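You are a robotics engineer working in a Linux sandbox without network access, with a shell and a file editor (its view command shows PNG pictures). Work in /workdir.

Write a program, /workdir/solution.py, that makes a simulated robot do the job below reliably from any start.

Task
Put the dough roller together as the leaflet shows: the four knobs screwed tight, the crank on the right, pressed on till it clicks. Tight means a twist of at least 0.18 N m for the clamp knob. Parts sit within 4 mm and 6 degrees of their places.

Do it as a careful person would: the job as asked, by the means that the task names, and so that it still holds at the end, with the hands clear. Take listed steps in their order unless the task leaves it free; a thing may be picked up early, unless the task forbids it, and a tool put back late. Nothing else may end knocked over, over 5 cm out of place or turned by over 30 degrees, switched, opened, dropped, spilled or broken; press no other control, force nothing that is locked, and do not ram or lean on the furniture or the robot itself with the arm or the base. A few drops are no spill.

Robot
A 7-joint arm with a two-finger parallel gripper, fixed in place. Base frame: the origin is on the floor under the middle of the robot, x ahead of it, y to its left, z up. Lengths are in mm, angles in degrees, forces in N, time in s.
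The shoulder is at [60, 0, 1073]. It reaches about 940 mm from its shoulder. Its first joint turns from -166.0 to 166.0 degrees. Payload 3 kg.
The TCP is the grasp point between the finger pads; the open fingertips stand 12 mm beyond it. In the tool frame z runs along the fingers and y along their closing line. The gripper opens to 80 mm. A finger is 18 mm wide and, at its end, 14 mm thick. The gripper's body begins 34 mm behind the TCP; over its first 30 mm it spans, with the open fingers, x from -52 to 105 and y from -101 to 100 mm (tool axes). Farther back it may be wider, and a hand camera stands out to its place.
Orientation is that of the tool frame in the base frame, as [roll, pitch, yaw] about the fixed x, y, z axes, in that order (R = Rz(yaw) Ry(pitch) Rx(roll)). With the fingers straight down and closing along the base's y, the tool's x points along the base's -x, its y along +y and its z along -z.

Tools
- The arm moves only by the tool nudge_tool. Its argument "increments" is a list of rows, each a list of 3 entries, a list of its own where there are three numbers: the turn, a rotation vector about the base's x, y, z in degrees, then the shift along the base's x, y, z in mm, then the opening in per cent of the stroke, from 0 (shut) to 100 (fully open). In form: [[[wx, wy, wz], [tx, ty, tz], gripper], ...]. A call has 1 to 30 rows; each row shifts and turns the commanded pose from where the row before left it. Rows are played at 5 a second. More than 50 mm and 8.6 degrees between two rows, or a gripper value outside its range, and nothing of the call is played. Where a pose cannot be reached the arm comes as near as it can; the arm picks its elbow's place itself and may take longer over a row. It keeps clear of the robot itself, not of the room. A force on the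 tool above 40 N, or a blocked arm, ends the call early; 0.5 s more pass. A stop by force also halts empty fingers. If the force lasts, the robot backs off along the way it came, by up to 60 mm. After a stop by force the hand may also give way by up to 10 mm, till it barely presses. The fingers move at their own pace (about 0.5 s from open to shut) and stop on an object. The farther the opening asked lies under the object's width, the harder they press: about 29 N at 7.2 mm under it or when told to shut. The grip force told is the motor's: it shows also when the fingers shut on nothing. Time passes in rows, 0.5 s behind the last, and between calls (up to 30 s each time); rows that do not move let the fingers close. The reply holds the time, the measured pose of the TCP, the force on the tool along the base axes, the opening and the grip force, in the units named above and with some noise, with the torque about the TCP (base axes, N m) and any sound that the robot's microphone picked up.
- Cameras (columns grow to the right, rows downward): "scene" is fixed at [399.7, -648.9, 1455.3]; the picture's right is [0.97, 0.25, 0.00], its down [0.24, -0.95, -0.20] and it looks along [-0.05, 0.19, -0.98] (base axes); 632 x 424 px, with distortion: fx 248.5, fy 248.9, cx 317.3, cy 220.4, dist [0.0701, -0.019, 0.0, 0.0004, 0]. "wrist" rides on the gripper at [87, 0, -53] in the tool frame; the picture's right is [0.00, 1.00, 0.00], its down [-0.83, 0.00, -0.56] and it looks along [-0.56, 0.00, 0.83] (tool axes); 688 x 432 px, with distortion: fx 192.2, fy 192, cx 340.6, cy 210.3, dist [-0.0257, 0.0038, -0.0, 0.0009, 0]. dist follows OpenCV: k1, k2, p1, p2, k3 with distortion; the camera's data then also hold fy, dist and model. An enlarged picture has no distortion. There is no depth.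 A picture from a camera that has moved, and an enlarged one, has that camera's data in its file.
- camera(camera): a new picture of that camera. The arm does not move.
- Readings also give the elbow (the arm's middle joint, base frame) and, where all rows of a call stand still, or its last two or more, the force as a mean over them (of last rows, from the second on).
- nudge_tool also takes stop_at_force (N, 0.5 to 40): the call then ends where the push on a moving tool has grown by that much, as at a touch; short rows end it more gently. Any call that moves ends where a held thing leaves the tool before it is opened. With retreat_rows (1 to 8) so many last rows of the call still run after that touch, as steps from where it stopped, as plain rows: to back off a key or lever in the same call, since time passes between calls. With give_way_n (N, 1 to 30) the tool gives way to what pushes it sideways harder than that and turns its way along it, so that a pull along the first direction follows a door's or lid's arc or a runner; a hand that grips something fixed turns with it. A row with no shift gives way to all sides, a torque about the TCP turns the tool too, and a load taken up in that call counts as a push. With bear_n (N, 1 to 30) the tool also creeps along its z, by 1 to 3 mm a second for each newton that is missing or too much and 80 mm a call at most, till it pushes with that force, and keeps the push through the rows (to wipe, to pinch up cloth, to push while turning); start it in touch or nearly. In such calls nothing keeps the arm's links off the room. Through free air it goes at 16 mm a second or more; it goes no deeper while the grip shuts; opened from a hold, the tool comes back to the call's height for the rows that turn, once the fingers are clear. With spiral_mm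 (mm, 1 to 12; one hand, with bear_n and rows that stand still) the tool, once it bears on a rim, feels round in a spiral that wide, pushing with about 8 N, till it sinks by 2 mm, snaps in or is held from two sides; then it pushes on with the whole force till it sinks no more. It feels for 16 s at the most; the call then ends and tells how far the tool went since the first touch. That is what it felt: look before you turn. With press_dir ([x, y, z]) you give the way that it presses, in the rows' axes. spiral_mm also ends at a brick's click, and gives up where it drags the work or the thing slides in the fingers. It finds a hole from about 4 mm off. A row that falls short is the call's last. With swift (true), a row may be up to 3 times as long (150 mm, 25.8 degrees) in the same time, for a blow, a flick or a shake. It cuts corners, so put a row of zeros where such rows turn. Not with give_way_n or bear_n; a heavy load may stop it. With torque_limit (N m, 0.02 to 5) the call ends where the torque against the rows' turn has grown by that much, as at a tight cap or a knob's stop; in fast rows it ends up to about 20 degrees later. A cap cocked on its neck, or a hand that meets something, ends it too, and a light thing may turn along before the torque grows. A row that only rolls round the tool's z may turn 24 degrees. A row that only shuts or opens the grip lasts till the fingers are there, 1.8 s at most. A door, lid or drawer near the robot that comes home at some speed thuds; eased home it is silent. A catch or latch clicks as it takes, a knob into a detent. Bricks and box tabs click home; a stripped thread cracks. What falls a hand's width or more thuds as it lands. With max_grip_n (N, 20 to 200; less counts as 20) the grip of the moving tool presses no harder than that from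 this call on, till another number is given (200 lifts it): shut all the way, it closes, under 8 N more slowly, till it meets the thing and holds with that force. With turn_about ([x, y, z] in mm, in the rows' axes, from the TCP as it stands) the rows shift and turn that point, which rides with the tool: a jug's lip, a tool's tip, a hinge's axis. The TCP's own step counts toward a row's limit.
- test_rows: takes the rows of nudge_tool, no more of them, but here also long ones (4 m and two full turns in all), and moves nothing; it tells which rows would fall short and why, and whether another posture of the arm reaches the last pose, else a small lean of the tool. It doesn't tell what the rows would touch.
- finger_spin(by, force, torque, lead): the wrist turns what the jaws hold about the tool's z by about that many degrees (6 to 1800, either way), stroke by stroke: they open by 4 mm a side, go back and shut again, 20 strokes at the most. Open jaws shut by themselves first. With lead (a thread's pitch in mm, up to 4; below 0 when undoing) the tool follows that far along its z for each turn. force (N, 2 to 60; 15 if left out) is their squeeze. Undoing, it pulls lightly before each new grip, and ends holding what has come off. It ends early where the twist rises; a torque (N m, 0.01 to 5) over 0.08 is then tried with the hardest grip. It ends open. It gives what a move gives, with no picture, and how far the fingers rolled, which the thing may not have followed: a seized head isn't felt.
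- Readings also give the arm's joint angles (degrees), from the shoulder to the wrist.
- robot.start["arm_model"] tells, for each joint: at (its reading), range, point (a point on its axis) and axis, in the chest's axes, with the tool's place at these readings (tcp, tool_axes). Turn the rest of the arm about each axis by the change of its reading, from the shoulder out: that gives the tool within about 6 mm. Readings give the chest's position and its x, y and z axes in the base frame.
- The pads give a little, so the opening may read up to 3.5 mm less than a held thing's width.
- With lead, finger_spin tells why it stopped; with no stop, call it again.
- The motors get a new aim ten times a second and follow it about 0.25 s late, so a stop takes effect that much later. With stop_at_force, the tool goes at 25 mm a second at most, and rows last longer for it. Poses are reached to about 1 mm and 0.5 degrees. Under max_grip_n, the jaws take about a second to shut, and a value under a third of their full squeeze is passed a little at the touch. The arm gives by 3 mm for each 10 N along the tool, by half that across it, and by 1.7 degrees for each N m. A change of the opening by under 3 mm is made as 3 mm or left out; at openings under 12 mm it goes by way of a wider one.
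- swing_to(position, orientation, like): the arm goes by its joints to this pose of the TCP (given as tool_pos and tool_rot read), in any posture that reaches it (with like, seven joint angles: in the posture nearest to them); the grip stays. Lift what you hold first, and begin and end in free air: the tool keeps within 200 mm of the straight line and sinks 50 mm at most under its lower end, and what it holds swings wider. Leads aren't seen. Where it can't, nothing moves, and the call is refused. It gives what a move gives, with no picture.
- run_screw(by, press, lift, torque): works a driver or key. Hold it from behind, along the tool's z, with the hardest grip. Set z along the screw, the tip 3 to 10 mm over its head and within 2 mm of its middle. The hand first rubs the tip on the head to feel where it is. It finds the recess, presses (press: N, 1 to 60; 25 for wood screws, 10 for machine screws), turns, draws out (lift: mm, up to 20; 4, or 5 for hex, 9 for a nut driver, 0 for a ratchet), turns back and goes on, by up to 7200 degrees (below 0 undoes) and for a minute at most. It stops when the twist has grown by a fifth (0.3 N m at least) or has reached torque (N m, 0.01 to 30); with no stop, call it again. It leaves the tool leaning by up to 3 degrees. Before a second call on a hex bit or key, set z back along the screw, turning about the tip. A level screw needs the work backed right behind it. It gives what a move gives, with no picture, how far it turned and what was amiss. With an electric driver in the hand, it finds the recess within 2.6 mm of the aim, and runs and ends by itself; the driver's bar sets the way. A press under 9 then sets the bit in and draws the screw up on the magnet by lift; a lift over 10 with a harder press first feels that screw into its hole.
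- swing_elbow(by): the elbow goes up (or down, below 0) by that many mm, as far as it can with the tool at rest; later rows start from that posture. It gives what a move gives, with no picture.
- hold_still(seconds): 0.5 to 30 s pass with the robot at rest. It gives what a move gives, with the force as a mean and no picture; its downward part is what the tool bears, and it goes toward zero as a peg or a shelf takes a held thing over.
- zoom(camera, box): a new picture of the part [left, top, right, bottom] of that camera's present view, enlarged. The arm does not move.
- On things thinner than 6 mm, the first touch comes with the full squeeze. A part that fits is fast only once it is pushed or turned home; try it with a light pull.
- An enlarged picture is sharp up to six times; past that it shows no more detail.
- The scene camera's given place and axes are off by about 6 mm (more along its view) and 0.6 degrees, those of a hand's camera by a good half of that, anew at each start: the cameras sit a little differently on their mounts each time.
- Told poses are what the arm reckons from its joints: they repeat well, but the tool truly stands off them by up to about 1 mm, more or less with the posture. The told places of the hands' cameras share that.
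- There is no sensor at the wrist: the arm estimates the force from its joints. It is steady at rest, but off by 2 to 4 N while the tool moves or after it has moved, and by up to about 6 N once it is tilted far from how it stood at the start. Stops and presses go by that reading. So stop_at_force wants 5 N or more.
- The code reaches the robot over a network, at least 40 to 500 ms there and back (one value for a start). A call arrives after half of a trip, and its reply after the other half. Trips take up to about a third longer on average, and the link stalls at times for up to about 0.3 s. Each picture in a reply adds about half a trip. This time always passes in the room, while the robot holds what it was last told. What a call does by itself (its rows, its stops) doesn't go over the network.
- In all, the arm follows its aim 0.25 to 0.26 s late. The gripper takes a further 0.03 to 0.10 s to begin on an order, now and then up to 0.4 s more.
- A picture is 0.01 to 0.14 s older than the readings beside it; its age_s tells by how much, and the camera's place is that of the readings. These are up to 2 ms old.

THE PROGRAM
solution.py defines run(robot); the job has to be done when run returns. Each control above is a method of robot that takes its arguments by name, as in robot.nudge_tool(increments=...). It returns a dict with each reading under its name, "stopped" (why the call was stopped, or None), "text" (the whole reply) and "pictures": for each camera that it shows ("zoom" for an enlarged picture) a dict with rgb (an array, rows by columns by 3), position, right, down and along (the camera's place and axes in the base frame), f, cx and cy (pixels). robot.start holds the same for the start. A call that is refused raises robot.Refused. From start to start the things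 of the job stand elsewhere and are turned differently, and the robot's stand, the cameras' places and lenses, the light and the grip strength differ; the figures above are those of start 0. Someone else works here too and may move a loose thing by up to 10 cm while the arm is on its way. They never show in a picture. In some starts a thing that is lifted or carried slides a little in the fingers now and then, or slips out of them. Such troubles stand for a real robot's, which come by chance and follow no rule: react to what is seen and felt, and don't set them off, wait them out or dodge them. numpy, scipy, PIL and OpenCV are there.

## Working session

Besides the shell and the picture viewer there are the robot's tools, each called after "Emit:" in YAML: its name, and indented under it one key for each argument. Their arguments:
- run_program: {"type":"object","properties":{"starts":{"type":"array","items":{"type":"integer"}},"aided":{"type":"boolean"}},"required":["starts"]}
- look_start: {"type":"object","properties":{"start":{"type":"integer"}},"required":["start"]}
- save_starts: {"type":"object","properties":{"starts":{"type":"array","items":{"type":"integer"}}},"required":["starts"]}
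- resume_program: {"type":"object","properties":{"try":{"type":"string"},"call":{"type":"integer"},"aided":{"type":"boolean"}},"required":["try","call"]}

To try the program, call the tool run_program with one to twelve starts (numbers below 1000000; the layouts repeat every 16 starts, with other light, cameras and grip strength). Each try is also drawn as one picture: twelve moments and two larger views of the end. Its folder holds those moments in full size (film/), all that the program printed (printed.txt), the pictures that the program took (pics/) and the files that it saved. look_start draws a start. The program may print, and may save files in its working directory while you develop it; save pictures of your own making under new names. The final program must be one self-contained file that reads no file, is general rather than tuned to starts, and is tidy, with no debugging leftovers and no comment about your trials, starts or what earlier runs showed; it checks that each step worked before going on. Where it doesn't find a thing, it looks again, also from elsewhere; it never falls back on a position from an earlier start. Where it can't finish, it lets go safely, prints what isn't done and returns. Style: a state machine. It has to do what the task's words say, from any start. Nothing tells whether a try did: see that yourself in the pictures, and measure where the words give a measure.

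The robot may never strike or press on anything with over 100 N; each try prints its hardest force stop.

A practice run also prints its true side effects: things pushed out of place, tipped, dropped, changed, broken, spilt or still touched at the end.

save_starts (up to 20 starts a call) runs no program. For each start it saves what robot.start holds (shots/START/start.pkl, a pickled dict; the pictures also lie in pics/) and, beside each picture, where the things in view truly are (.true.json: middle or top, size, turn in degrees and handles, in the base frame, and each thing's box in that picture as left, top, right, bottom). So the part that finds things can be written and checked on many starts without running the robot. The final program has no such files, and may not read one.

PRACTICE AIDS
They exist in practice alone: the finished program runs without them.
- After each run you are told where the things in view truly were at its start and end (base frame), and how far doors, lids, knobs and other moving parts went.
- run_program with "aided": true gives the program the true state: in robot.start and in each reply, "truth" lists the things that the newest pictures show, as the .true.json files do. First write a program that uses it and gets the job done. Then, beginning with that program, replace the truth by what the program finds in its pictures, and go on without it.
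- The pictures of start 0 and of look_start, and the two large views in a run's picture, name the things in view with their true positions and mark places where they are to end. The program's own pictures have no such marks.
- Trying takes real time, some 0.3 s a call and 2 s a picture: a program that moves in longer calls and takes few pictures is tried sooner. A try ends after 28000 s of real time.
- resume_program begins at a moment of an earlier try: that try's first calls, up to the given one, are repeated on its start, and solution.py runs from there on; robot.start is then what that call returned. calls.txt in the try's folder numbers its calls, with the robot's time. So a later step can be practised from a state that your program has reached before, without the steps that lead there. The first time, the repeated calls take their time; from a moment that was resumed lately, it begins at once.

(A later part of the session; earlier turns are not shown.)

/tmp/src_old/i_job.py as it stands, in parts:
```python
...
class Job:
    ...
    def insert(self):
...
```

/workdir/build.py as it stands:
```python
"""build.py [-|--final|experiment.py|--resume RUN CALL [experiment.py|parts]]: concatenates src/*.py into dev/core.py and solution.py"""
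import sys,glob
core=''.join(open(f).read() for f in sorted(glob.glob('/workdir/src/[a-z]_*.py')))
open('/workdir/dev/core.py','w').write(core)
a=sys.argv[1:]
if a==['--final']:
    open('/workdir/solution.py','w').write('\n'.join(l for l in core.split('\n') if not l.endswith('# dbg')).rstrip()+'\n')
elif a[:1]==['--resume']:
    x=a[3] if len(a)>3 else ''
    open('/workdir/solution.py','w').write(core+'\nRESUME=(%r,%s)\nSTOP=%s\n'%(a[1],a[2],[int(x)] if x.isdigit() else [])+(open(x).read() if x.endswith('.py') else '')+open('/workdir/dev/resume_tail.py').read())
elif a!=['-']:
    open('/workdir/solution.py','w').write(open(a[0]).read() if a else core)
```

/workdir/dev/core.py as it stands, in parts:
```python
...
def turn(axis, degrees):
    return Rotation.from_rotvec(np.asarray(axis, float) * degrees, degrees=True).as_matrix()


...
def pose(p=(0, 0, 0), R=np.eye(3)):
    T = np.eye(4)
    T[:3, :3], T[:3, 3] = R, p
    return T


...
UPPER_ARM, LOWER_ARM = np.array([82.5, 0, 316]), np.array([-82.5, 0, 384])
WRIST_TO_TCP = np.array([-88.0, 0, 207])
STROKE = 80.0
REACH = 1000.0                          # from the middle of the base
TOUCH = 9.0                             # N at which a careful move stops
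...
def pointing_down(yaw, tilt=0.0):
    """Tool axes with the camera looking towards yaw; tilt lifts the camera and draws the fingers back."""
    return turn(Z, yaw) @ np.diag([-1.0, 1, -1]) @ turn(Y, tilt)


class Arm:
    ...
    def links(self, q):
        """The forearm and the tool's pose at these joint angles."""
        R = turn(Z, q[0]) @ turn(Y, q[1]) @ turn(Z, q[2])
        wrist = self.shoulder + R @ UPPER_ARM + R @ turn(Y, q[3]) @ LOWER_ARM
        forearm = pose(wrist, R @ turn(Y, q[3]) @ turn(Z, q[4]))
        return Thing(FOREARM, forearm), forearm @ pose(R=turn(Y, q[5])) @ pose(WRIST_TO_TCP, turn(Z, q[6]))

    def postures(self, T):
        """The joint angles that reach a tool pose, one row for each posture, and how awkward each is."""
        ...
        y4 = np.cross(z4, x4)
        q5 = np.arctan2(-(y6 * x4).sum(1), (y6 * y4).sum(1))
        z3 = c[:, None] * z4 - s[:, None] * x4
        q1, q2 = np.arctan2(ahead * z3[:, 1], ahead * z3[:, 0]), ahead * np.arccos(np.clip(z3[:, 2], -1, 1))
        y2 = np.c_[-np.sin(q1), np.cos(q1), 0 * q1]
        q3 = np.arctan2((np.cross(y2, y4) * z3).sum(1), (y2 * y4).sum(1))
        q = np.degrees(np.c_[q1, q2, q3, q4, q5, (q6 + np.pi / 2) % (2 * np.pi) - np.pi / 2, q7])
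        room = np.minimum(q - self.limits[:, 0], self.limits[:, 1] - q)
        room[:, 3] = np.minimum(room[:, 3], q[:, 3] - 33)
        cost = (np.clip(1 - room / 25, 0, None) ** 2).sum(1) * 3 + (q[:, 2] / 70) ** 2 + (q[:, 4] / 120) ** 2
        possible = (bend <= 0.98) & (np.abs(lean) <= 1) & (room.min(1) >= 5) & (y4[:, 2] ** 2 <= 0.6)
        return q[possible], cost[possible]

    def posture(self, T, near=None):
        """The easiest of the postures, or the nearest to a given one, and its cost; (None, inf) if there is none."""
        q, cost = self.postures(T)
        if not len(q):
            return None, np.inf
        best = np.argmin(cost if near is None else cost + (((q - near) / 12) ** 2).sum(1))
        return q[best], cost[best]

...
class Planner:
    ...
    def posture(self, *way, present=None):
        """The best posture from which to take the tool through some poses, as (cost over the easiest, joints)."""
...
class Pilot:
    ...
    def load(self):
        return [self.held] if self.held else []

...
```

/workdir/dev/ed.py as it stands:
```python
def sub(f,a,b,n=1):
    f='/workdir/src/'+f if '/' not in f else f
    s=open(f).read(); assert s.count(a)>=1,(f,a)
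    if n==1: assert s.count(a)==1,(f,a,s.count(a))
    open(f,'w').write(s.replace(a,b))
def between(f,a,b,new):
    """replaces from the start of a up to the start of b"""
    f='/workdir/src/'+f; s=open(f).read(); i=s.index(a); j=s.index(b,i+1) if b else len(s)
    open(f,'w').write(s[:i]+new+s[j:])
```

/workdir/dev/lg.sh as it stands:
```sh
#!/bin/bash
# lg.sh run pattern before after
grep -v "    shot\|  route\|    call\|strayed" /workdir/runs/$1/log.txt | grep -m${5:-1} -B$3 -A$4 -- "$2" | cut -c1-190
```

View /workdir/pics/m.png

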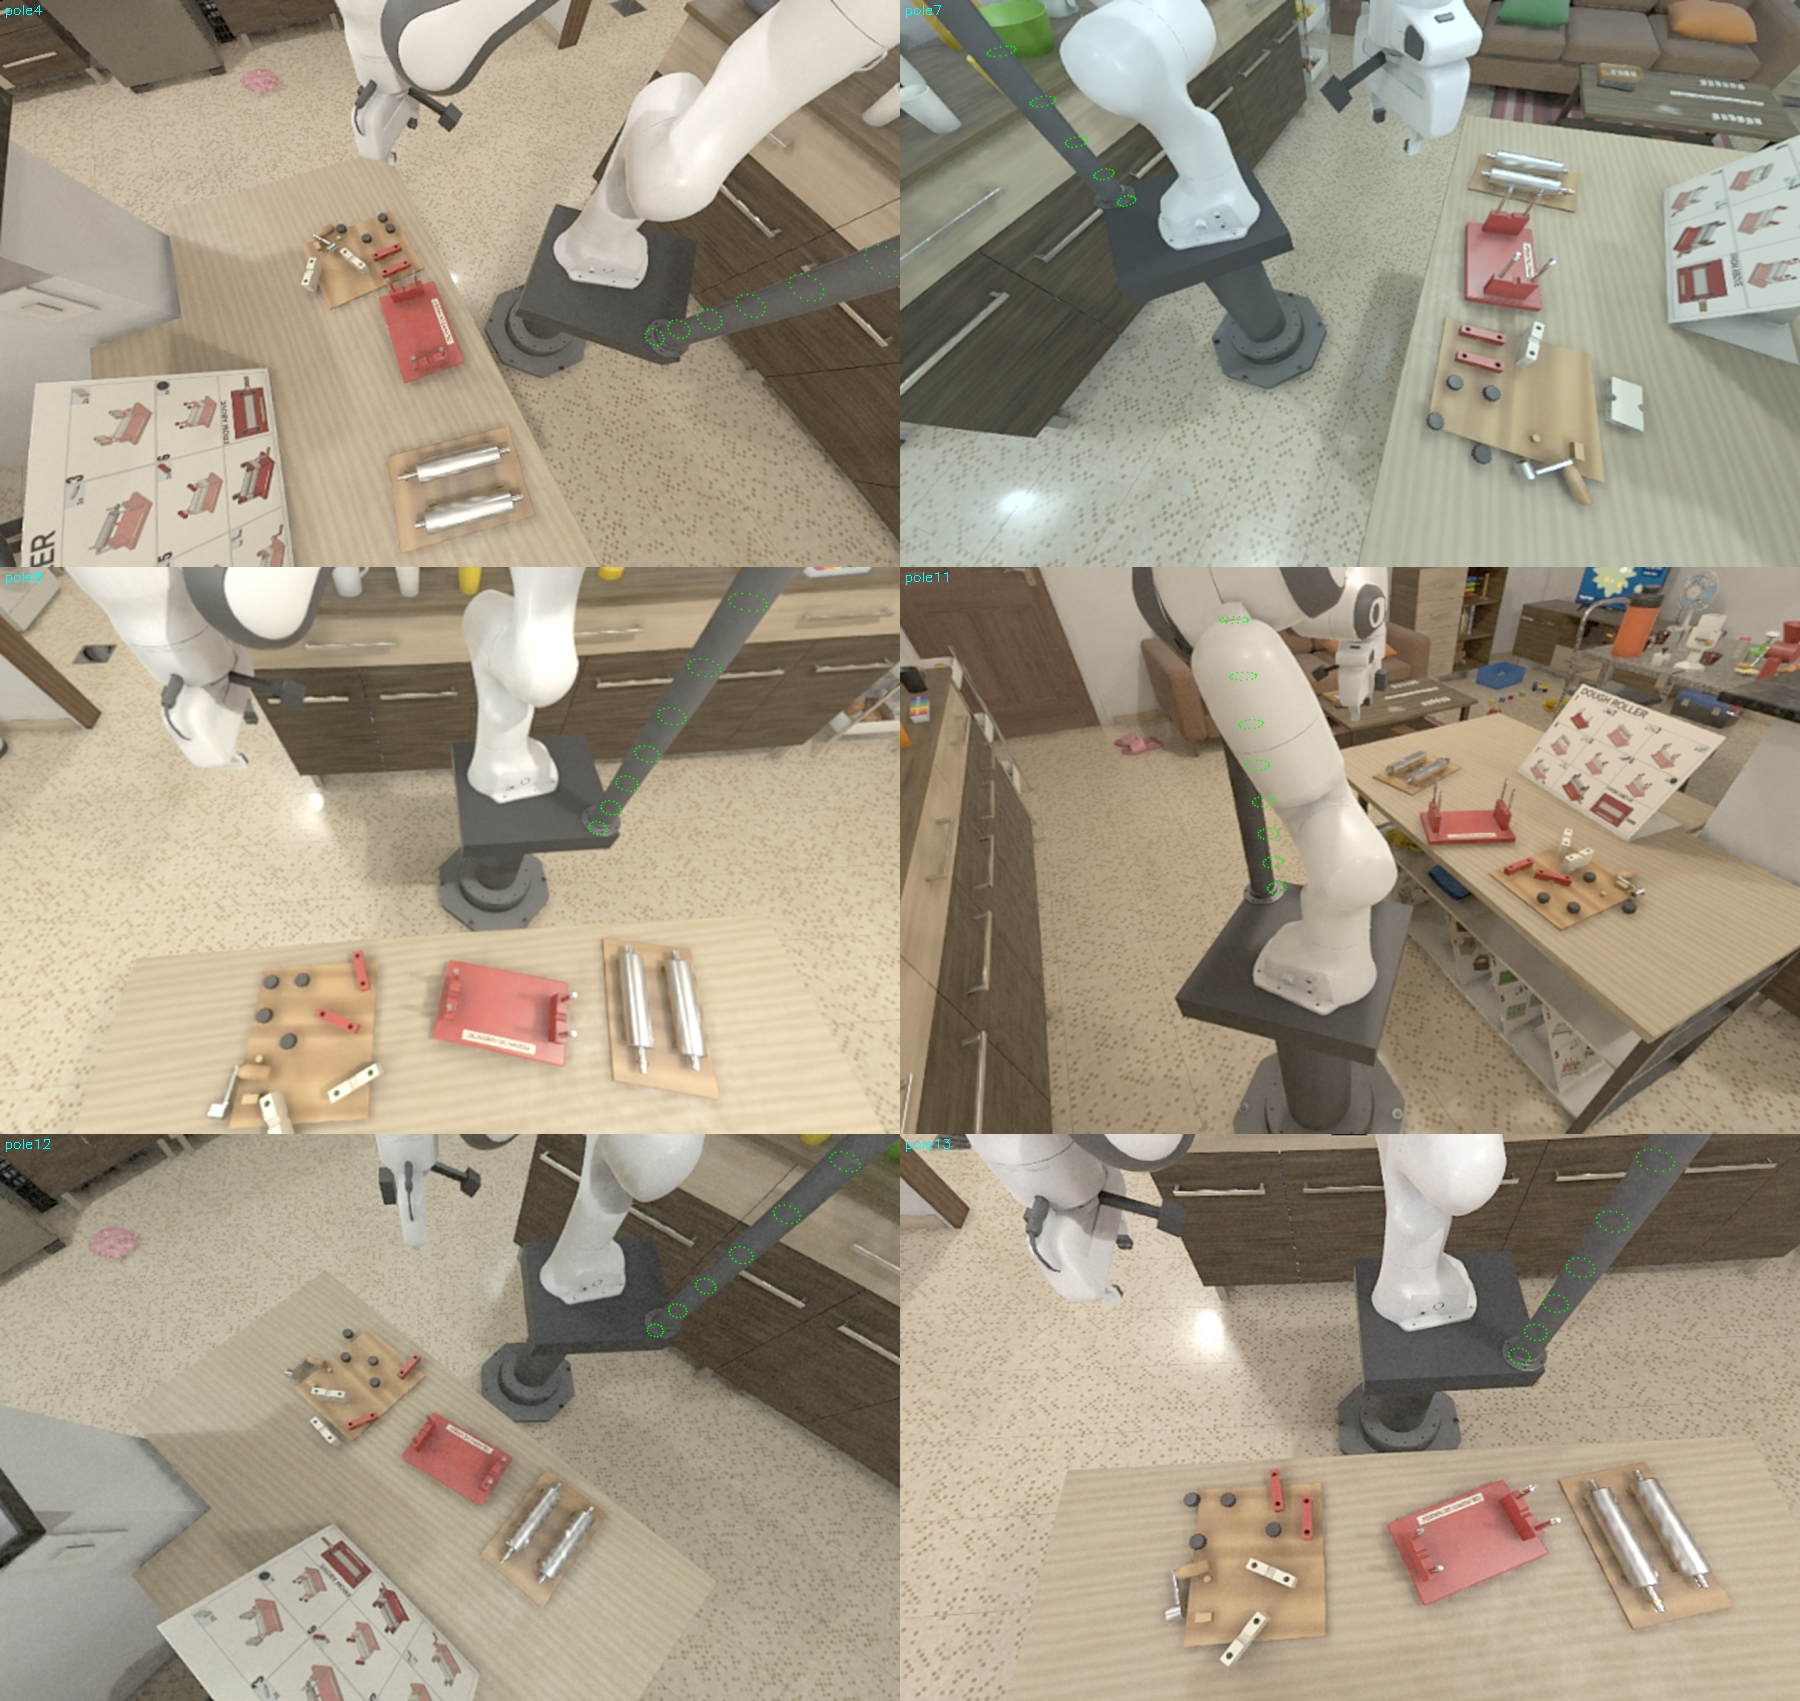

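```bash
cd /workdir && grep -h "near the robot" runs/046_start49/log.txt runs/059_start79/log.txt| grep -o "t: .*" | cut -c1-900
```

```text
t: 300.0 | tool_pos: [-224.0, 469.4, 773.9] | tool_rot: [180.0, 1.1, -75.9] | contact_force: [-2.6, 0.1, 0.6] | wrist_torque: [-0.1, -0.38, 0.07] | gripper_width: 59.6 | grip_force: 0.0 | joint angles: [112.9, 31.2, 7.2, 126.3, -10.8, 22.1, 24.9] | elbow: [-41.0, 211.0, 1301.1] | joints allow a turn about the tool's z of: [0.0, -270.0] | chest position: [-0.1, -0.0, 1073.0] | chest axes: [[1.0, 0.0, 0.0], [0.0, 1.0, 0.0], [0.0, 0.0, 1.0]] | stops so far: 1 | stopped in row 6: the arm was blocked (arm near the robot's body); the commanded pose is now the measured one
t: 277.3 | tool_pos: [276.2, 466.0, 951.1] | tool_rot: [179.6, 45.2, 151.8] | contact_force: [0.7, -2.8, -0.2] | wrist_torque: [0.14, 0.23, 0.13] | gripper_width: 75.6 | grip_force: 35.4 | joint angles: [-37.3, -28.0, 112.1, 127.6, -22.5, 54.4, 118.1] | elbow: [-32.7, 167.0, 1336.8] | out of reach, approached as far as the arm can: row 2 (row 2: the arm would meet the robot's body; short by 6.0 mm and 0.0 degrees) | joints allow a turn about the tool's z of: [0.0, -340.0] | chest position: [0.2, 0.1, 1073.0] | chest axes: [[1.0, 0.0, 0.0], [0.0, 1.0, 0.0], [0.0, 0.0, 1.0]] | stops so far: 1 | stopped in row 2: the arm was blocked (arm near the robot's body); the commanded pose is now the measured one
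```

```bash
cd /workdir && python3 - <<'EOF'
import sys; sys.path.insert(0,'dev')
from ed import *
sub('e_arm.py','''STROKE = 80.0
''','''MAST, MAST_GAP = (-220, 180), 135.0     # the pole on the robot's stand, from the shoulder; how far the elbow keeps off
STROKE = 80.0
''')
sub('e_arm.py','''        room[:, 3] = np.minimum(room[:, 3], q[:, 3] - 33)
''','''        room[:, 3] = np.minimum(room[:, 3], q[:, 3] - 33)
        lower = LOWER_ARM[0] * x4 + LOWER_ARM[2] * z4
        mast = np.min([np.linalg.norm((d - back * lower)[:, :2] - MAST, axis=1) for back in (1, 0.8, 0.6)], axis=0)
        room = np.c_[room, 5 + (mast - MAST_GAP) / 2]
''')
EOF
python3 build.py - && cat > dev/t_mast.py <<'EOF'
import sys,pickle; sys.path.insert(0,'/workdir/dev')
from core import *
s=pickle.load(open('/workdir/shots/8/start.pkl','rb'))
arm=Arm.__new__(Arm); arm.shoulder=np.array([60.,0,1073]); arm.limits=np.array(s['arm_model']['range'])
def elbow(q):
    R = turn(Z, q[0]) @ turn(Y, q[1]) @ turn(Z, q[2]); return arm.shoulder+R@UPPER_ARM
for q in ([112.9, 31.2, 7.2, 126.3, -10.8, 22.1, 24.9],[-37.3, -28.0, 112.1, 127.6, -22.5, 54.4, 118.1],[114.44,35.33,3.45,67.09,-1.86,87.64,1.0]):
    q=np.array(q); T=arm.links(q)[1]
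    b,c=arm.posture(T)
    print(np.round(elbow(q)),np.round(T[:3,3]), None if b is None else (np.round(b),round(c,2),np.round(np.linalg.norm(elbow(b)[:2]-(-160,180)))), len(arm.postures(T)[0]))
for az in range(95,150,5):
    row=[]
    for r in (450,550,650,750):
        T=pose(np.r_[60,0,780]+r*turn(Z,az)@X,pointing_down(az)); b,c=arm.posture(T); row.append('%5.1f'%c)
    print(az,row)
import time; t=time.time()
for _ in range(200): arm.postures(T)
print((time.time()-t)/200)
EOF
python3 dev/t_mast.py
```

```text
[ -40.  211. 1301.] [-224.  469.  774.] (array([ 90.,  36.,  28., 124., -37.,  27.,  43.]), np.float64(0.26), np.float64(192.0)) 28
[ -33.  167. 1337.] [276. 466. 951.] None 0
[ -48.  225. 1283.] [-252.  619. 1062.] (array([ 92.,  41.,  39.,  66., -23.,  90.,  11.]), np.float64(0.34), np.float64(174.0)) 15
95 ['  0.0', '  0.0', '  0.0', '  0.0']
100 ['  0.0', '  0.0', '  0.0', '  0.0']
105 ['  0.0', '  0.0', '  0.0', '  0.0']
110 ['  0.1', '  0.0', '  0.0', '  0.0']
115 ['  0.2', '  0.1', '  0.1', '  0.1']
120 ['  0.3', '  0.2', '  0.2', '  0.3']
125 ['  0.5', '  0.4', '  0.3', '  0.5']
130 ['  0.8', '  0.6', '  0.5', '  1.0']
135 ['  1.0', '  0.9', '  0.8', '  inf']
140 ['  1.2', '  1.3', '  1.4', '  inf']
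145 ['  1.3', '  2.2', '  3.6', '  inf']
0.0016681873798370362
```

```bash
cd /workdir && grep -n "SETBACK\|HEARD" runs/055_start72/log.txt | cut -c1-200; dev/lg.sh 055_start72 "no way to take" 22 3 | cut -c1-220 | head -80; cat src/b_parts.py
```

```text
282:SETBACK the top block isn't home
288:SETBACK a move was stopped: stopped in row 2: the force on the tool passed its limit at 40 N (the readings are from after the stop); the commanded pose is now the measured one
326:  HEARD heard: thud
327:SETBACK the top block has slipped out of the fingers
346:SETBACK there is no way to take the top block
358:SETBACK there is no way to take the top block
370:SETBACK there is no way to take the top block
382:SETBACK there is no way to take the top block
700:  HEARD heard: snap
  frame s0.85/m445/n2 (-0.14 0.13 0.01)  (0.85 0.60 0.84)
  examined top block s0.83/m225/n2 (0.72 -0.26 1.55) 0.56 
STATE done 473.20 cpu 113 wall 1109
STATE next_step 473.20 cpu 113 wall 1109
STATE choose 473.20 cpu 113 wall 1109
  seen top block [377.4 496.3 758.2 | 0.0 -0.4 13.6] s0.96/m345/n2 0.97 
  grasp [0.0 0.0 9.0 | 180.0 0.0 -90.0] 16 36
STATE pick 484.30 cpu 115 wall 1125
  last look s0.99/m161/n1 (0.77 0.36)  (52.30 27.80 5.10 119.00 -5.40 33.20 -42.40)
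  gripped (0.83 -1.18 -0.20) 16.00 of 16
STATE lift 504.70 cpu 116 wall 1151
STATE carry 508.10 cpu 116 wall 1161
  in hand s0.94/m127/n1 s0.94/m127/n1 moved (-0.04 0.58 0.04 -0.24 -0.49 -0.06) w 16.00 
  insertion [-88.0 0.0 126.5 | 0.0 0.0 180.0] 18 [212.8 559.8 876.2 | -179.8 -0.5 -105.6]
  HEARD heard: thud
SETBACK the top block has slipped out of the fingers
STATE recover 512.30 cpu 116 wall 1174
STATE next_step 513.50 cpu 116 wall 1175
STATE search 513.50 cpu 116 wall 1175
  seen top block [252.0 552.6 748.1 | -173.5 -87.8 -30.7] s0.82/m265/n2 0.96 
STATE choose 521.50 cpu 117 wall 1186
  seen top block [252.1 552.5 748.2 | -172.3 -88.9 -31.9] s0.89/m318/n2 0.98 
SETBACK there is no way to take the top block
STATE recover 532.90 cpu 121 wall 1204
STATE next_step 538.30 cpu 121 wall 1209
STATE choose 538.30 cpu 121 wall 1209


# --------------------------------------------------------------------------
# The dough roller's parts and the things around them
# --------------------------------------------------------------------------

RED, PINK, NOT_RED, CREAM, BLACK, STEEL, WOOD, BRASS, MIRROR, EDGE = range(10)

WALL_X, STUD_Y = 88.0, 27.0         # the studs stand at +-WALL_X, +-STUD_Y in the frame
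SHAFT_Z, STUD_TOP = 74.5, 144.0     # heights over the frame's foot
TALL_H, TOP_H, KNOB_H = 42.0, 20.0, 20.0
BOARD_H, KNOB_LOBES = 8.0, 12
COLLAR_X, SHAFT_END = 103.0, 117.0  # along the drive roller, from its middle
CRANK_THROW, HUB_LENGTH = 56.0, 20.3


def rest_on(shape, R, height, yaws):
    """Notes a way in which the shape can lie: its axes, its origin's height and the headings that differ."""
    shape.rests.append((R, height, yaws))


def make_frame():
    """Origin under its middle, the label at -y, so that its right side is +x."""
    s = Shape("frame", 4.0, RED)
    s.box((-109.8, -69.8, 2), (109.8, 69.8, 18.3), RED, weight=0.4, foot=0.15)
    for x in (-WALL_X, WALL_X):
        s.box((x - 7.9, -37.8, 21.2), (x + 7.9, 37.8, SHAFT_Z), RED, foot=0.4)
        s.cut((x, 0, SHAFT_Z), X, 7.0)
        for y in (-STUD_Y, STUD_Y):
            s.cylinder((x, y, SHAFT_Z), (x, y, STUD_TOP - 1), 3.87, weight=0.3, rims=(0, 0))
            s.circle(np.array([x, y, STUD_TOP]), Z, 3.0, step=1.2)
    s.skin = s.skin[~((np.abs(s.skin[:, 0]) < 63) & (np.abs(s.skin[:, 1] + 54) < 11) & (s.skin[:, 5] > 0))]
    for y in (-58.5, -49.5):
        s.add_skin(np.c_[spread(-58, 58, 4.0), np.full((29, 2), (y, 21.3))], Z, NOT_RED, 1200.0)
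    corners = [(-60.2, -61.3, 21.3), (60.2, -61.3, 21.3), (60.2, -46.8, 21.3), (-60.2, -46.8, 21.3)]
    for k in range(4):
        s.line(corners[k - 1], corners[k], Z, Z, 2.0)
    rest_on(s, np.eye(3), 0, range(0, 360, 12))
    return s


def make_machine(parts, yaw):
    """The frame and the parts on it as one shape to search for, headed about so."""
    s = make_frame()
    for shape, T in parts:
        s.boxes += [np.sort(apply(T, box), axis=0) for box in shape.boxes]
        s.cylinders += [(apply(T, a), apply(T, b), radius) for a, b, radius in shape.cylinders]
        P, N, rest = np.hsplit(shape.skin, (3, 6))
        s.skin = np.vstack([s.skin, np.c_[apply(T, P), N @ T[:3, :3].T, rest]])
    s.rests = [(turn(Z, yaw), 0, range(-48, 49, 12))]
    return s


def make_roller(name, drive):
    """Along x; the drive roller has its collar and its long end at +x."""
    s = Shape(name, 3.0, STEEL)
    s.cylinder((-76, 0, 0), (76, 0, 0), 20.0, STEEL, rims=(0, 0))
    cos, sin = ring(44)
    out, along = cos * Y + sin * Z, cos * Z - sin * Y
    for side in (-X, X):        # the two edges of each chamfer
        s.add_edges(76 * side + 20 * out, along, out, (out + 2 * side) / np.sqrt(5), 2.0)
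        s.add_edges(78 * side + 18 * out, along, side, (2 * out + side) / np.sqrt(5), 2.0)
    s.cylinder((-98.4, 0, 0), (-78, 0, 0), 6.0, STEEL, weight=0.4, rims=(2.0, 0))
    if drive:
        s.cylinder((78, 0, 0), (99.2, 0, 0), 6.0, STEEL, weight=0.4, rims=(0, 0))
        s.cylinder((99.2, 0, 0), (COLLAR_X, 0, 0), 9.6, BRASS, rims=(2.0, 2.0))
        s.cylinder((COLLAR_X, 0, 0), (SHAFT_END - 0.8, 0, 0), 6.0, STEEL, weight=0.4, rims=(0, 2.0))
    else:
        s.cylinder((78, 0, 0), (98.4, 0, 0), 6.0, STEEL, weight=0.4, rims=(0, 2.0))
    rest_on(s, np.eye(3), 23, range(0, 360 if drive else 180, 10))
    return s


def make_block(name, height, colour, grooves):
    """Origin in its middle, its length along y; grooves tells on which of its z faces they run."""
    s, h = Shape(name, 2.0, colour), height / 2 - 0.1
    s.box((-7.9, -37.85, -h), (7.9, 37.85, h), colour)
    for side in grooves:
        s.cut((0, 0, side * h), X, 7.0)
        a = np.radians(spread(0, 180, 22.5))[:, None]
        for face in (-1, 1):
            s.line((-7.9, face * 6.5, side * h), (7.9, face * 6.5, side * h), side * Z, side * Z, 0.7)
            s.add_edges(face * 7.9 * X + side * h * Z + 6.4 * (np.cos(a) * Y - side * np.sin(a) * Z),
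                        np.sin(a) * Y + side * np.cos(a) * Z, face * X, face * X, 1.0)
    for y in (-STUD_Y, STUD_Y):
        on_face = np.abs(s.skin[:, 5]) > 0.5
        s.skin[on_face & (np.hypot(s.skin[:, 0], s.skin[:, 1] - y) < 5.8), 6] = -1
        for side in (-1, 1):
            s.circle(np.array([0, y, side * h]), side * Z, 4.6, 1.5, step=1.8)
    rest_on(s, np.eye(3), height / 2, range(0, 180, 12))
    rest_on(s, turn(Y, 90), 8, range(0, 360 // len(grooves), 12))
    rest_on(s, turn(X, 90), 38, range(0, 360 // len(grooves), 15))
    if len(grooves) == 1:
        rest_on(s, turn(Y, 180), height / 2, range(0, 180, 12))
        s.twins = [pose(R=turn(Y, 180))]
    return s


def make_knob():
    """Origin in its middle; the threaded hole opens towards -z."""
    s = Shape("knob", 1.6, BLACK)
    s.cylinder((0, 0, -4.5), (0, 0, 8.2), 12.2, BLACK, weight=0.3, rims=(0, 0))
    s.cylinder((0, 0, -10), (0, 0, -4.5), 8.05, BLACK, weight=0.3, rims=(1.0, 0))
    s.circle(-10 * Z, -Z, 4.2)
    s.flanks[0] = (*s.flanks[0][:2], 12.65, 0.3)
    cos, sin = ring(5 * KNOB_LOBES)
    phase, out = KNOB_LOBES * np.arctan2(sin, cos), cos * X + sin * Y
    radius = 12.35 + 0.47 * np.cos(phase)
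    along = radius * np.cross(Z, out) - 0.47 * KNOB_LOBES * np.sin(phase) * out
    along /= np.linalg.norm(along, axis=1)[:, None]
    side = np.cross(along, Z)
    s.add_edges(0.9 * radius * out + 10.05 * Z, along, Z, side, 0.8)
    s.add_edges(radius * out + 8.2 * Z, along, (side + Z) / np.sqrt(2), side, 0.6)
    s.add_edges(radius * out - 4.5 * Z, along, -Z, side, 0.6)
    rest_on(s, np.eye(3), KNOB_H / 2, [0])
    rest_on(s, turn(Y, 180), KNOB_H / 2, [0])
    rest_on(s, turn(Y, 90), 12.5, range(0, 360, 20))
    s.twins = [pose(R=turn(Y, 180))]
    s.phases = [pose(R=turn(Z, third * 120 / KNOB_LOBES)) for third in (0, -1, 1)]
    return s


def make_crank():
    """Origin in the socket's mouth, z along hub and handle, x along the arm."""
    s = Shape("crank", 2.0, STEEL)
    s.cylinder((0, 0, 0), (0, 0, HUB_LENGTH), 12.0, STEEL)
    s.circle(np.zeros(3), -Z, 7.0, 0.5)
    s.box((11, -7.3, 14.2), (63.7, 7.3, 19.0), MIRROR)
    s.cylinder((CRANK_THROW, 0, 30), (CRANK_THROW, 0, 68), 9.95, WOOD, rims=(0, 0))
    s.cylinder((CRANK_THROW, 0, 68), (CRANK_THROW, 0, 70.5), 8.6, WOOD, weight=0, rims=(0, 0.6))
    s.cylinder((CRANK_THROW, 0, 19), (CRANK_THROW, 0, 30), 8.0, WOOD, weight=0, rims=(0, 0))
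    rest_on(s, np.eye(3), 4, range(0, 360, 15))
    for side in (-90, 90):
        rest_on(s, turn(X, side), 12, range(0, 360, 12))
    s.twins = [about(10 * Z, turn(axis, angle)) for axis in (X, Z) for angle in (-11, 11)]
    return s


def make_board():
    """The parts board with the peg and the rest for the crank."""
    s = Shape("board", 6.0, WOOD)
    s.box((-105, -125, 0), (105, 125, BOARD_H - 0.5), WOOD, foot=0.3)
    s.step = 1.5
    s.cylinder((75, 30, BOARD_H), (75, 30, 20), 5.0, rims=(0, 1.0))
    s.box((63, 80, BOARD_H), (87, 92, 22), foot=0)
    rest_on(s, np.eye(3), 0, range(0, 360, 10))
    s.twins = [pose(R=turn(Z, 180))]
    return s


def make_slab(name, lo, hi):
    s = Shape(name, 12.0)
    s.box(lo, hi)
    return s


def make_leaflet():
    """A sheet with three rows of red drawings that leans back on a stand; origin under its lowest row."""
    s = Shape("leaflet", 12.0, RED, lift=27.0, berth=35.0)
    foot, up, normal = np.array([0, -14.0, 3]), turn(X, -30) @ Z, turn(X, -30) @ -Y

    def on_sheet(across, along):
        return np.array([foot + u * X + w * up for u in across for w in along])

    border = on_sheet((-210, 210), (0, 297))[[0, 1, 3, 2]]
    for k in range(4):
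        s.line(border[k - 1], border[k], normal, normal)
    for u, w in itertools.product((-136, 0, 136), (27, 115, 203)):
        drawing = on_sheet(u + np.array([-16, 0, 16]), (w - 4, w + 4))
        s.add_skin(drawing, normal, RED if (u, w) == (0, 27) else PINK, 1500.0)
        s.add_skin(on_sheet((u - 62, u + 62), (w, w + 30)), normal, NOT_RED, 500.0)
        s.add_skin(on_sheet((u - 20, u + 20), [w + 64]), normal, NOT_RED, 500.0)
    s.boxes = [np.array([(-209, y + 11, z - 16), (209, 166, z + 16)]) for _, y, z in on_sheet([0], spread(0, 297, 37))]
    rest_on(s, np.eye(3), 0, range(0, 360, 10))
    return s


@functools.lru_cache(None)
def make_hand(opening, whole=False):
    """The gripper in the tool frame; whole adds the camera and the arm's last link."""
    s, y = Shape("hand"), opening / 2
    for lo, hi in (((-9, y, -9), (9, y + 14.5, 12)), ((-10, y + 5, -24), (10, y + 22, -9)),
                   ((-10.5, y, -34), (10.5, y + 26.5, -24))):
        s.boxes += [np.array([lo, hi]), np.array([hi, lo]) * (1, -1, 1)]
    s.boxes += [((-20, -102, -55), (20, 102, -34)), ((-27, -104, -80), (27, 104, -55)),
                ((-32, -104, -145), (32, 104, -80)), ((-54, -24, -92), (-25, 24, -47))]
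    if whole:
        s.boxes += [((68, -14, -85), (108, 14, -45)), ((20, -14, -105), (85, 14, -60)),
                    ((-48, -48, -290), (48, 48, -105))]
    s.boxes = [np.sort(np.array(b, float), axis=0) for b in s.boxes]
    return s


def make_forearm():
    """Origin in the wrist's middle, y along the wrist's axis, z away from the elbow; it bulges to one side."""
    s = Shape("forearm", 20.0, berth=6.0)
    s.cylinder((0, -56, 0), (0, 120, 0), 54.0)
    s.cylinder((0, 120, 0), (0, 132, 0), 38.0)
    s.box((-38, 20, -200), (38, 114, -40))
    s.cylinder((0, 0, -330), (0, 0, -170), 60.0)
    return s


FRAME = make_frame()
DRIVE, PLAIN = make_roller("drive roller", True), make_roller("plain roller", False)
TALL = make_block("tall block", TALL_H, CREAM, (-1, 1))
TOP = make_block("top block", TOP_H, RED, (-1,))
KNOB, CRANK = make_knob(), make_crank()
BOARD, LEAFLET = make_board(), make_leaflet()
CRADLE = make_slab("cradle", (-135, -90, 0), (135, 90, BOARD_H - 1))
FOREARM = make_forearm()
ROLLERS = (DRIVE, PLAIN)


# --------------------------------------------------------------------------
# How the parts go together, and how they can be held and put down
# --------------------------------------------------------------------------

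# seats: where its origin ends, in the frame's axes; turns: the ways round that fit; way: the way out of the seat;
# mouth: how far out it comes free; stop: how far out a straight push ends; early: how far out it may be let go;
# twist: how far it is screwed on before it is let go.
Joint = namedtuple("Joint", "seats turns way mouth stop early twist", defaults=(0, 0, 0))


def rolls(axis, first=np.eye(3), step=15):
    return [turn(axis, angle) @ first for angle in range(0, 360, step)]


def on_walls(height, ys=(0,)):
    return [np.array([x, y, height]) for x in (-WALL_X, WALL_X) for y in ys]


UPPER_SHAFT_Z = SHAFT_Z + TALL_H
STUD_FREE = STUD_TOP - UPPER_SHAFT_Z - TOP_H
JOINTS = {      # in the leaflet's order
    DRIVE: Joint([SHAFT_Z * Z], rolls(X), Z, 22.0),
    TALL: Joint(on_walls(SHAFT_Z + TALL_H / 2), [np.eye(3), turn(X, 180), turn(Y, 180), turn(Z, 180)],
                Z, STUD_TOP - SHAFT_Z, early=36),
    PLAIN: Joint([UPPER_SHAFT_Z * Z], rolls(X) + rolls(X, turn(Z, 180)), Z, 22.0),
    TOP: Joint(on_walls(UPPER_SHAFT_Z + TOP_H / 2), [np.eye(3), turn(Z, 180)], Z, STUD_FREE + TOP_H, early=19),
    KNOB: Joint(on_walls(UPPER_SHAFT_Z + TOP_H + KNOB_H / 2, (-STUD_Y, STUD_Y)), rolls(Z),
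                Z, STUD_FREE, stop=STUD_FREE - 0.8, twist=60),
    CRANK: Joint([np.array([COLLAR_X, 0, SHAFT_Z])], rolls(X, turn(Y, 90)), X, SHAFT_END - COLLAR_X)}

# How a part may be let go on the table: an axis of it, its angle to the vertical, the slack, the work that this leaves.
STANDS = {DRIVE: [(X, 90, 6, 0)], PLAIN: [(X, 90, 6, 0)],
          TALL: [(Z, 0, 10, 0), (Z, 180, 10, 0), (X, 0, 25, 5), (X, 180, 25, 5), (Y, 0, 4, 7), (Y, 180, 4, 7)],
          TOP: [(Z, 0, 20, 0), (X, 0, 28, 5), (X, 180, 28, 5), (Y, 0, 4, 10), (Y, 180, 4, 10), (Z, 180, 20, 22)],
          KNOB: [(Z, 0, 22, 0), (Z, 90, 16, 5), (Z, 180, 25, 22)],
          CRANK: [(Y, 0, 16, 0), (Y, 180, 16, 2)]}

Grip = namedtuple("Grip", "tool width cost")      # the tool's pose in the part's axes


def grip_at(point, closing, approach, width, cost):
    return [Grip(pose(point, np.c_[np.cross(y, approach), y, approach]), width, cost) for y in (closing, -closing)]


def flat_grips(centre, size, axis, cost):
    """Grips on two opposite faces of a box, from all sides and to several depths."""
    grips, closing = [], np.eye(3)[axis]
    for angle in range(0, 360, 15):
        approach = turn(closing, angle) @ across(closing)
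        edge = (np.array(size) / 2 / (np.abs(approach) + 1e-9)).min()
        for depth, extra in ((7, 0.1), (4, 0), (1, 0.6), (-2, 1.6), (-4, 3.0)):
            grips += grip_at(centre - (edge - depth) * approach, closing, approach, size[axis], cost + extra)
    return grips


def round_grips(centre, axis, width, leans, backs, cost, step=15):
    """Grips across a cylinder; leans maps the angles towards its axis to their cost, backs the TCP's distances."""
    grips = []
    for angle in np.arange(0, 360, step):
        square = turn(axis, angle) @ across(axis)
        for (lean, a), (back, b) in itertools.product(leans.items(), backs.items()):
            approach = square * np.cos(np.radians(lean)) + axis * np.sin(np.radians(lean))
            grips += grip_at(centre - back * approach, np.cross(axis, square), approach, width, cost + a + b)
    return grips


@functools.lru_cache(None)
def grips_of(shape):
    if shape in ROLLERS:
        leans = {a: abs(a) / 40 for a in np.arange(-30, 31, 7.5)}
        return [grip for x in (0, -15, 15)
                for grip in round_grips(x * X, X, 40, leans, {2: 0, 6: 0.6}, abs(x) / 12, 7.5)]
    if shape is KNOB:
        return (round_grips(2 * Z, Z, 25.5, dict.fromkeys(range(-90, 91, 15), 0), {4: 0, 7: 0.6}, 0, 22.5)
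                + round_grips(-3 * Z, Z, 25.5, dict.fromkeys((35, 40, 45, 65), 0), {7: 0}, 1.0, 22.5)
                + flat_grips(0 * Z, (14, 14, KNOB_H), 2, 1.5))
    if shape is CRANK:
        leans, backs = {a: abs(a) / 60 for a in range(-90, 46, 15)}, {3: 0, 4.5: 0.5, 6: 1.8, 8: 4.5}
        return ([grip for z in (34, 40, 47, 54, 61)
                 for grip in round_grips(CRANK_THROW * X + z * Z, Z, 20, leans, backs, abs(z - 40) / 20)]
                + flat_grips(CRANK_THROW * X + 42.4 * Z, (16, 16, 56.3), 2, 1.0)
                + flat_grips(29 * X + 16.6 * Z, (8, 14.6, 4.8), 2, 1.5)
                + flat_grips(HUB_LENGTH / 2 * Z, (18, 18, HUB_LENGTH), 2, 2.0))
    height = TALL_H if shape is TALL else TOP_H
    return (flat_grips(0 * Y, (16, 76, height), 0, 0) + flat_grips(0 * Y, (16, 76, height), 1, 0.5)
            + [grip for y in (-14, 14) for axis in (0, 2) for grip in flat_grips(y * Y, (16, 48, height), axis, 1.0)])
```

```bash
cd /workdir && sed -n 262,304p runs/055_start72/log.txt | cut -c1-900; grep -n -B8 -A6 "STOP" runs/055_start76/log.txt | cut -c1-900
```

```text
STATE align 427.90 cpu 111 wall 1015
    call 228
  route room 25.00 to [43.6 607.3 912.8 | -180.0 -0.3 -105.8] up 0.00 down 17.02
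  in hand s0.94/m126/n1 s0.94/m126/n1 moved (-0.05 -0.01 0.04 -0.00 0.12 0.02) w 16.00 
    shot 38 align
STATE slide_on 433.20 cpu 112 wall 1030
    call 232
  strayed (-0.65 -0.20 0.44) 0.29
  entered -4.29 (-1.10 -0.10 -0.70) None
  fed -0.19 (-0.70 0.30 -1.40) None
STATE release 438.10 cpu 112 wall 1050
    call 235
STATE check 442.80 cpu 112 wall 1059
    call 238
  route room 25.00 to [42.1 594.4 1033.1 | 180.0 15.0 -88.4] up 0.00 down 0.00
  route room 25.00 to [55.9 607.2 1033.1 | 180.0 15.0 1.6] up 0.00 down 0.00
  frame s0.00/m-0/n0 (-0.13 -0.01 0.14)  (0.00 0.00 0.00)
  examined top block s0.89/m313/n2 (-0.18 1.05 15.09) 0.50 
    shot 39 check
    shot 40 check
SETBACK the top block isn't home
STATE press 450.40 cpu 113 wall 1069
    call 244
  route room 25.00 to [39.2 608.8 918.9 | 180.0 0.0 -105.5] up 0.00 down 45.47
  fed 1.65 (0.50 -2.60 4.40) None
  STOP nudge_tool {'increments': [[[0.0, 0.0, 0.0], [0.0, 0.0, 9.0], 0.0], [[0.0, 0.0, 0.0], [0.0, 0.0, 9.0], 0.0], [[0.0, 0.0, 0.0], [0.0, 0.0, 9.0], 0.0], [[0.0, 0.0, 0.0], [0.0, 0.0, 9.0], 0.0], [[0.0, 0.0, 0.0], [0.0, 0.0, 9.0], 0.0]]} t: 462.6 | tool_pos: [39.7, 608.8, 889.4] | tool_rot: [179.9, 0.1, -105.5] | contact_force: [0.0, 0.4, 0.2] | wrist_torque: [0.01, 0.17, -0.04] | gripper_width: 0.0 | grip_force: 0.0 | joint angles: [92.9, 24.0, -1.0, 114.3, 0.7, 41.6, 17.0] | elbow: [50.9, 204.0, 1328.0] | joints allow a turn about the tool's z of: [110.0, -260.0] | chest position: [-0.1, -0.1, 1072.9] | chest axes: [[1.0, 0.0, 0.0], [0.0, 1.0, 0.0001], [0.0, -0.0001, 1.0]] | stops so far: 1, the hardest at 40 N | stopped in row 2: the force on the tool passed its limit at 40 N (the readings are from after the stop); the commanded pose is now the measured one
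SETBACK a move was stopped: stopped in row 2: the force on the tool passed its limit at 40 N (the readings are from after the stop); the commanded pose is now the measured one
STATE recover 462.60 cpu 113 wall 1090
    call 249
STATE check 465.90 cpu 113 wall 1098
    call 251
  route room 25.00 to [33.2 597.6 1031.8 | 180.0 15.0 -133.4] up 0.00 down 0.00
  route room 25.00 to [101.5 669.8 1005.3 | 180.0 -25.0 -133.4] up 0.00 down 0.00
  frame s0.85/m445/n2 (-0.14 0.13 0.01)  (0.85 0.60 0.84)
  examined top block s0.83/m225/n2 (0.72 -0.26 1.55) 0.56 
    shot 41 check
    shot 42 check
STATE done 473.20 cpu 113 wall 1109
    call 257
STATE next_step 473.20 cpu 113 wall 1109
    call 257
STATE choose 473.20 cpu 113 wall 1109
    call 257
420-STATE align 696.20 cpu 129 wall 1656
421-    call 346
422-  route room 25.00 to [470.5 502.0 909.7 | -179.9 -0.1 -72.1] up 25.65 down 57.02
423-  in hand s0.81/m41/n1 s0.81/m41/n1 moved (-0.07 0.05 0.08 -0.03 0.01 -0.07) w 25.00 
424-    shot 59 align
425-STATE start_thread 704.40 cpu 131 wall 1673
426-    call 351
427-  strayed (0.46 0.10 -0.19) 0.23
428:  STOP nudge_tool {'increments': [[[5.535811923799177e-19, 3.396393844084577e-19, 3.849392943986418e-17], [0.05697705076603654, 0.012123995059035053, -0.9749993730199407], 0.0], [[5.535811923799177e-19, 3.396393844084577e-19, 3.849392943986418e-17], [0.05697705076603654, 0.012123995059035053, -0.9749993730199407], 0. t: 708.1 | tool_pos: [470.3, 501.3, 900.7] | tool_rot: [179.8, 0.0, -72.2] | contact_force: [2.8, -1.0, 0.7] | wrist_torque: [0.16, 0.35, 0.01] | gripper_width: 25.2 | grip_force: 32.4 | joint angles: [40.3, 29.2, 11.4, 104.4, -7.4, 47.3, -52.4] | elbow: [221.2, 158.1, 1309.0] | joints allow a turn about the tool's z of: [210.0, -180.0] | chest position: [0.1, 0.2, 1073.2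] | chest axes: [[1.0, 0.0, -0.0001], [0.0, 1.0, 0.0], [0.0001, 0.0, 1.0]] | stops so far: 1, the hardest at 40 N | stopped in row 7: the force on the tool passed its limit at 40 N (the readings are from
429-  pressed -0.11 (0.00 0.00 0.00) (2.80 -1.00 0.70) stopped in row 7: the force on the tool passed its limit at 40 N (the readings are from after the stop); the commanded pose is now the measured one
430-  turned -0.11 (-0.01 0.38 0.00) (2.00 -0.50 -1.70)
431-  pulled 0.00 (1.60 -2.90 -8.70)
432-STATE release 713.40 cpu 131 wall 1702
433-    call 356
434-STATE tighten 716.50 cpu 131 wall 1711
```

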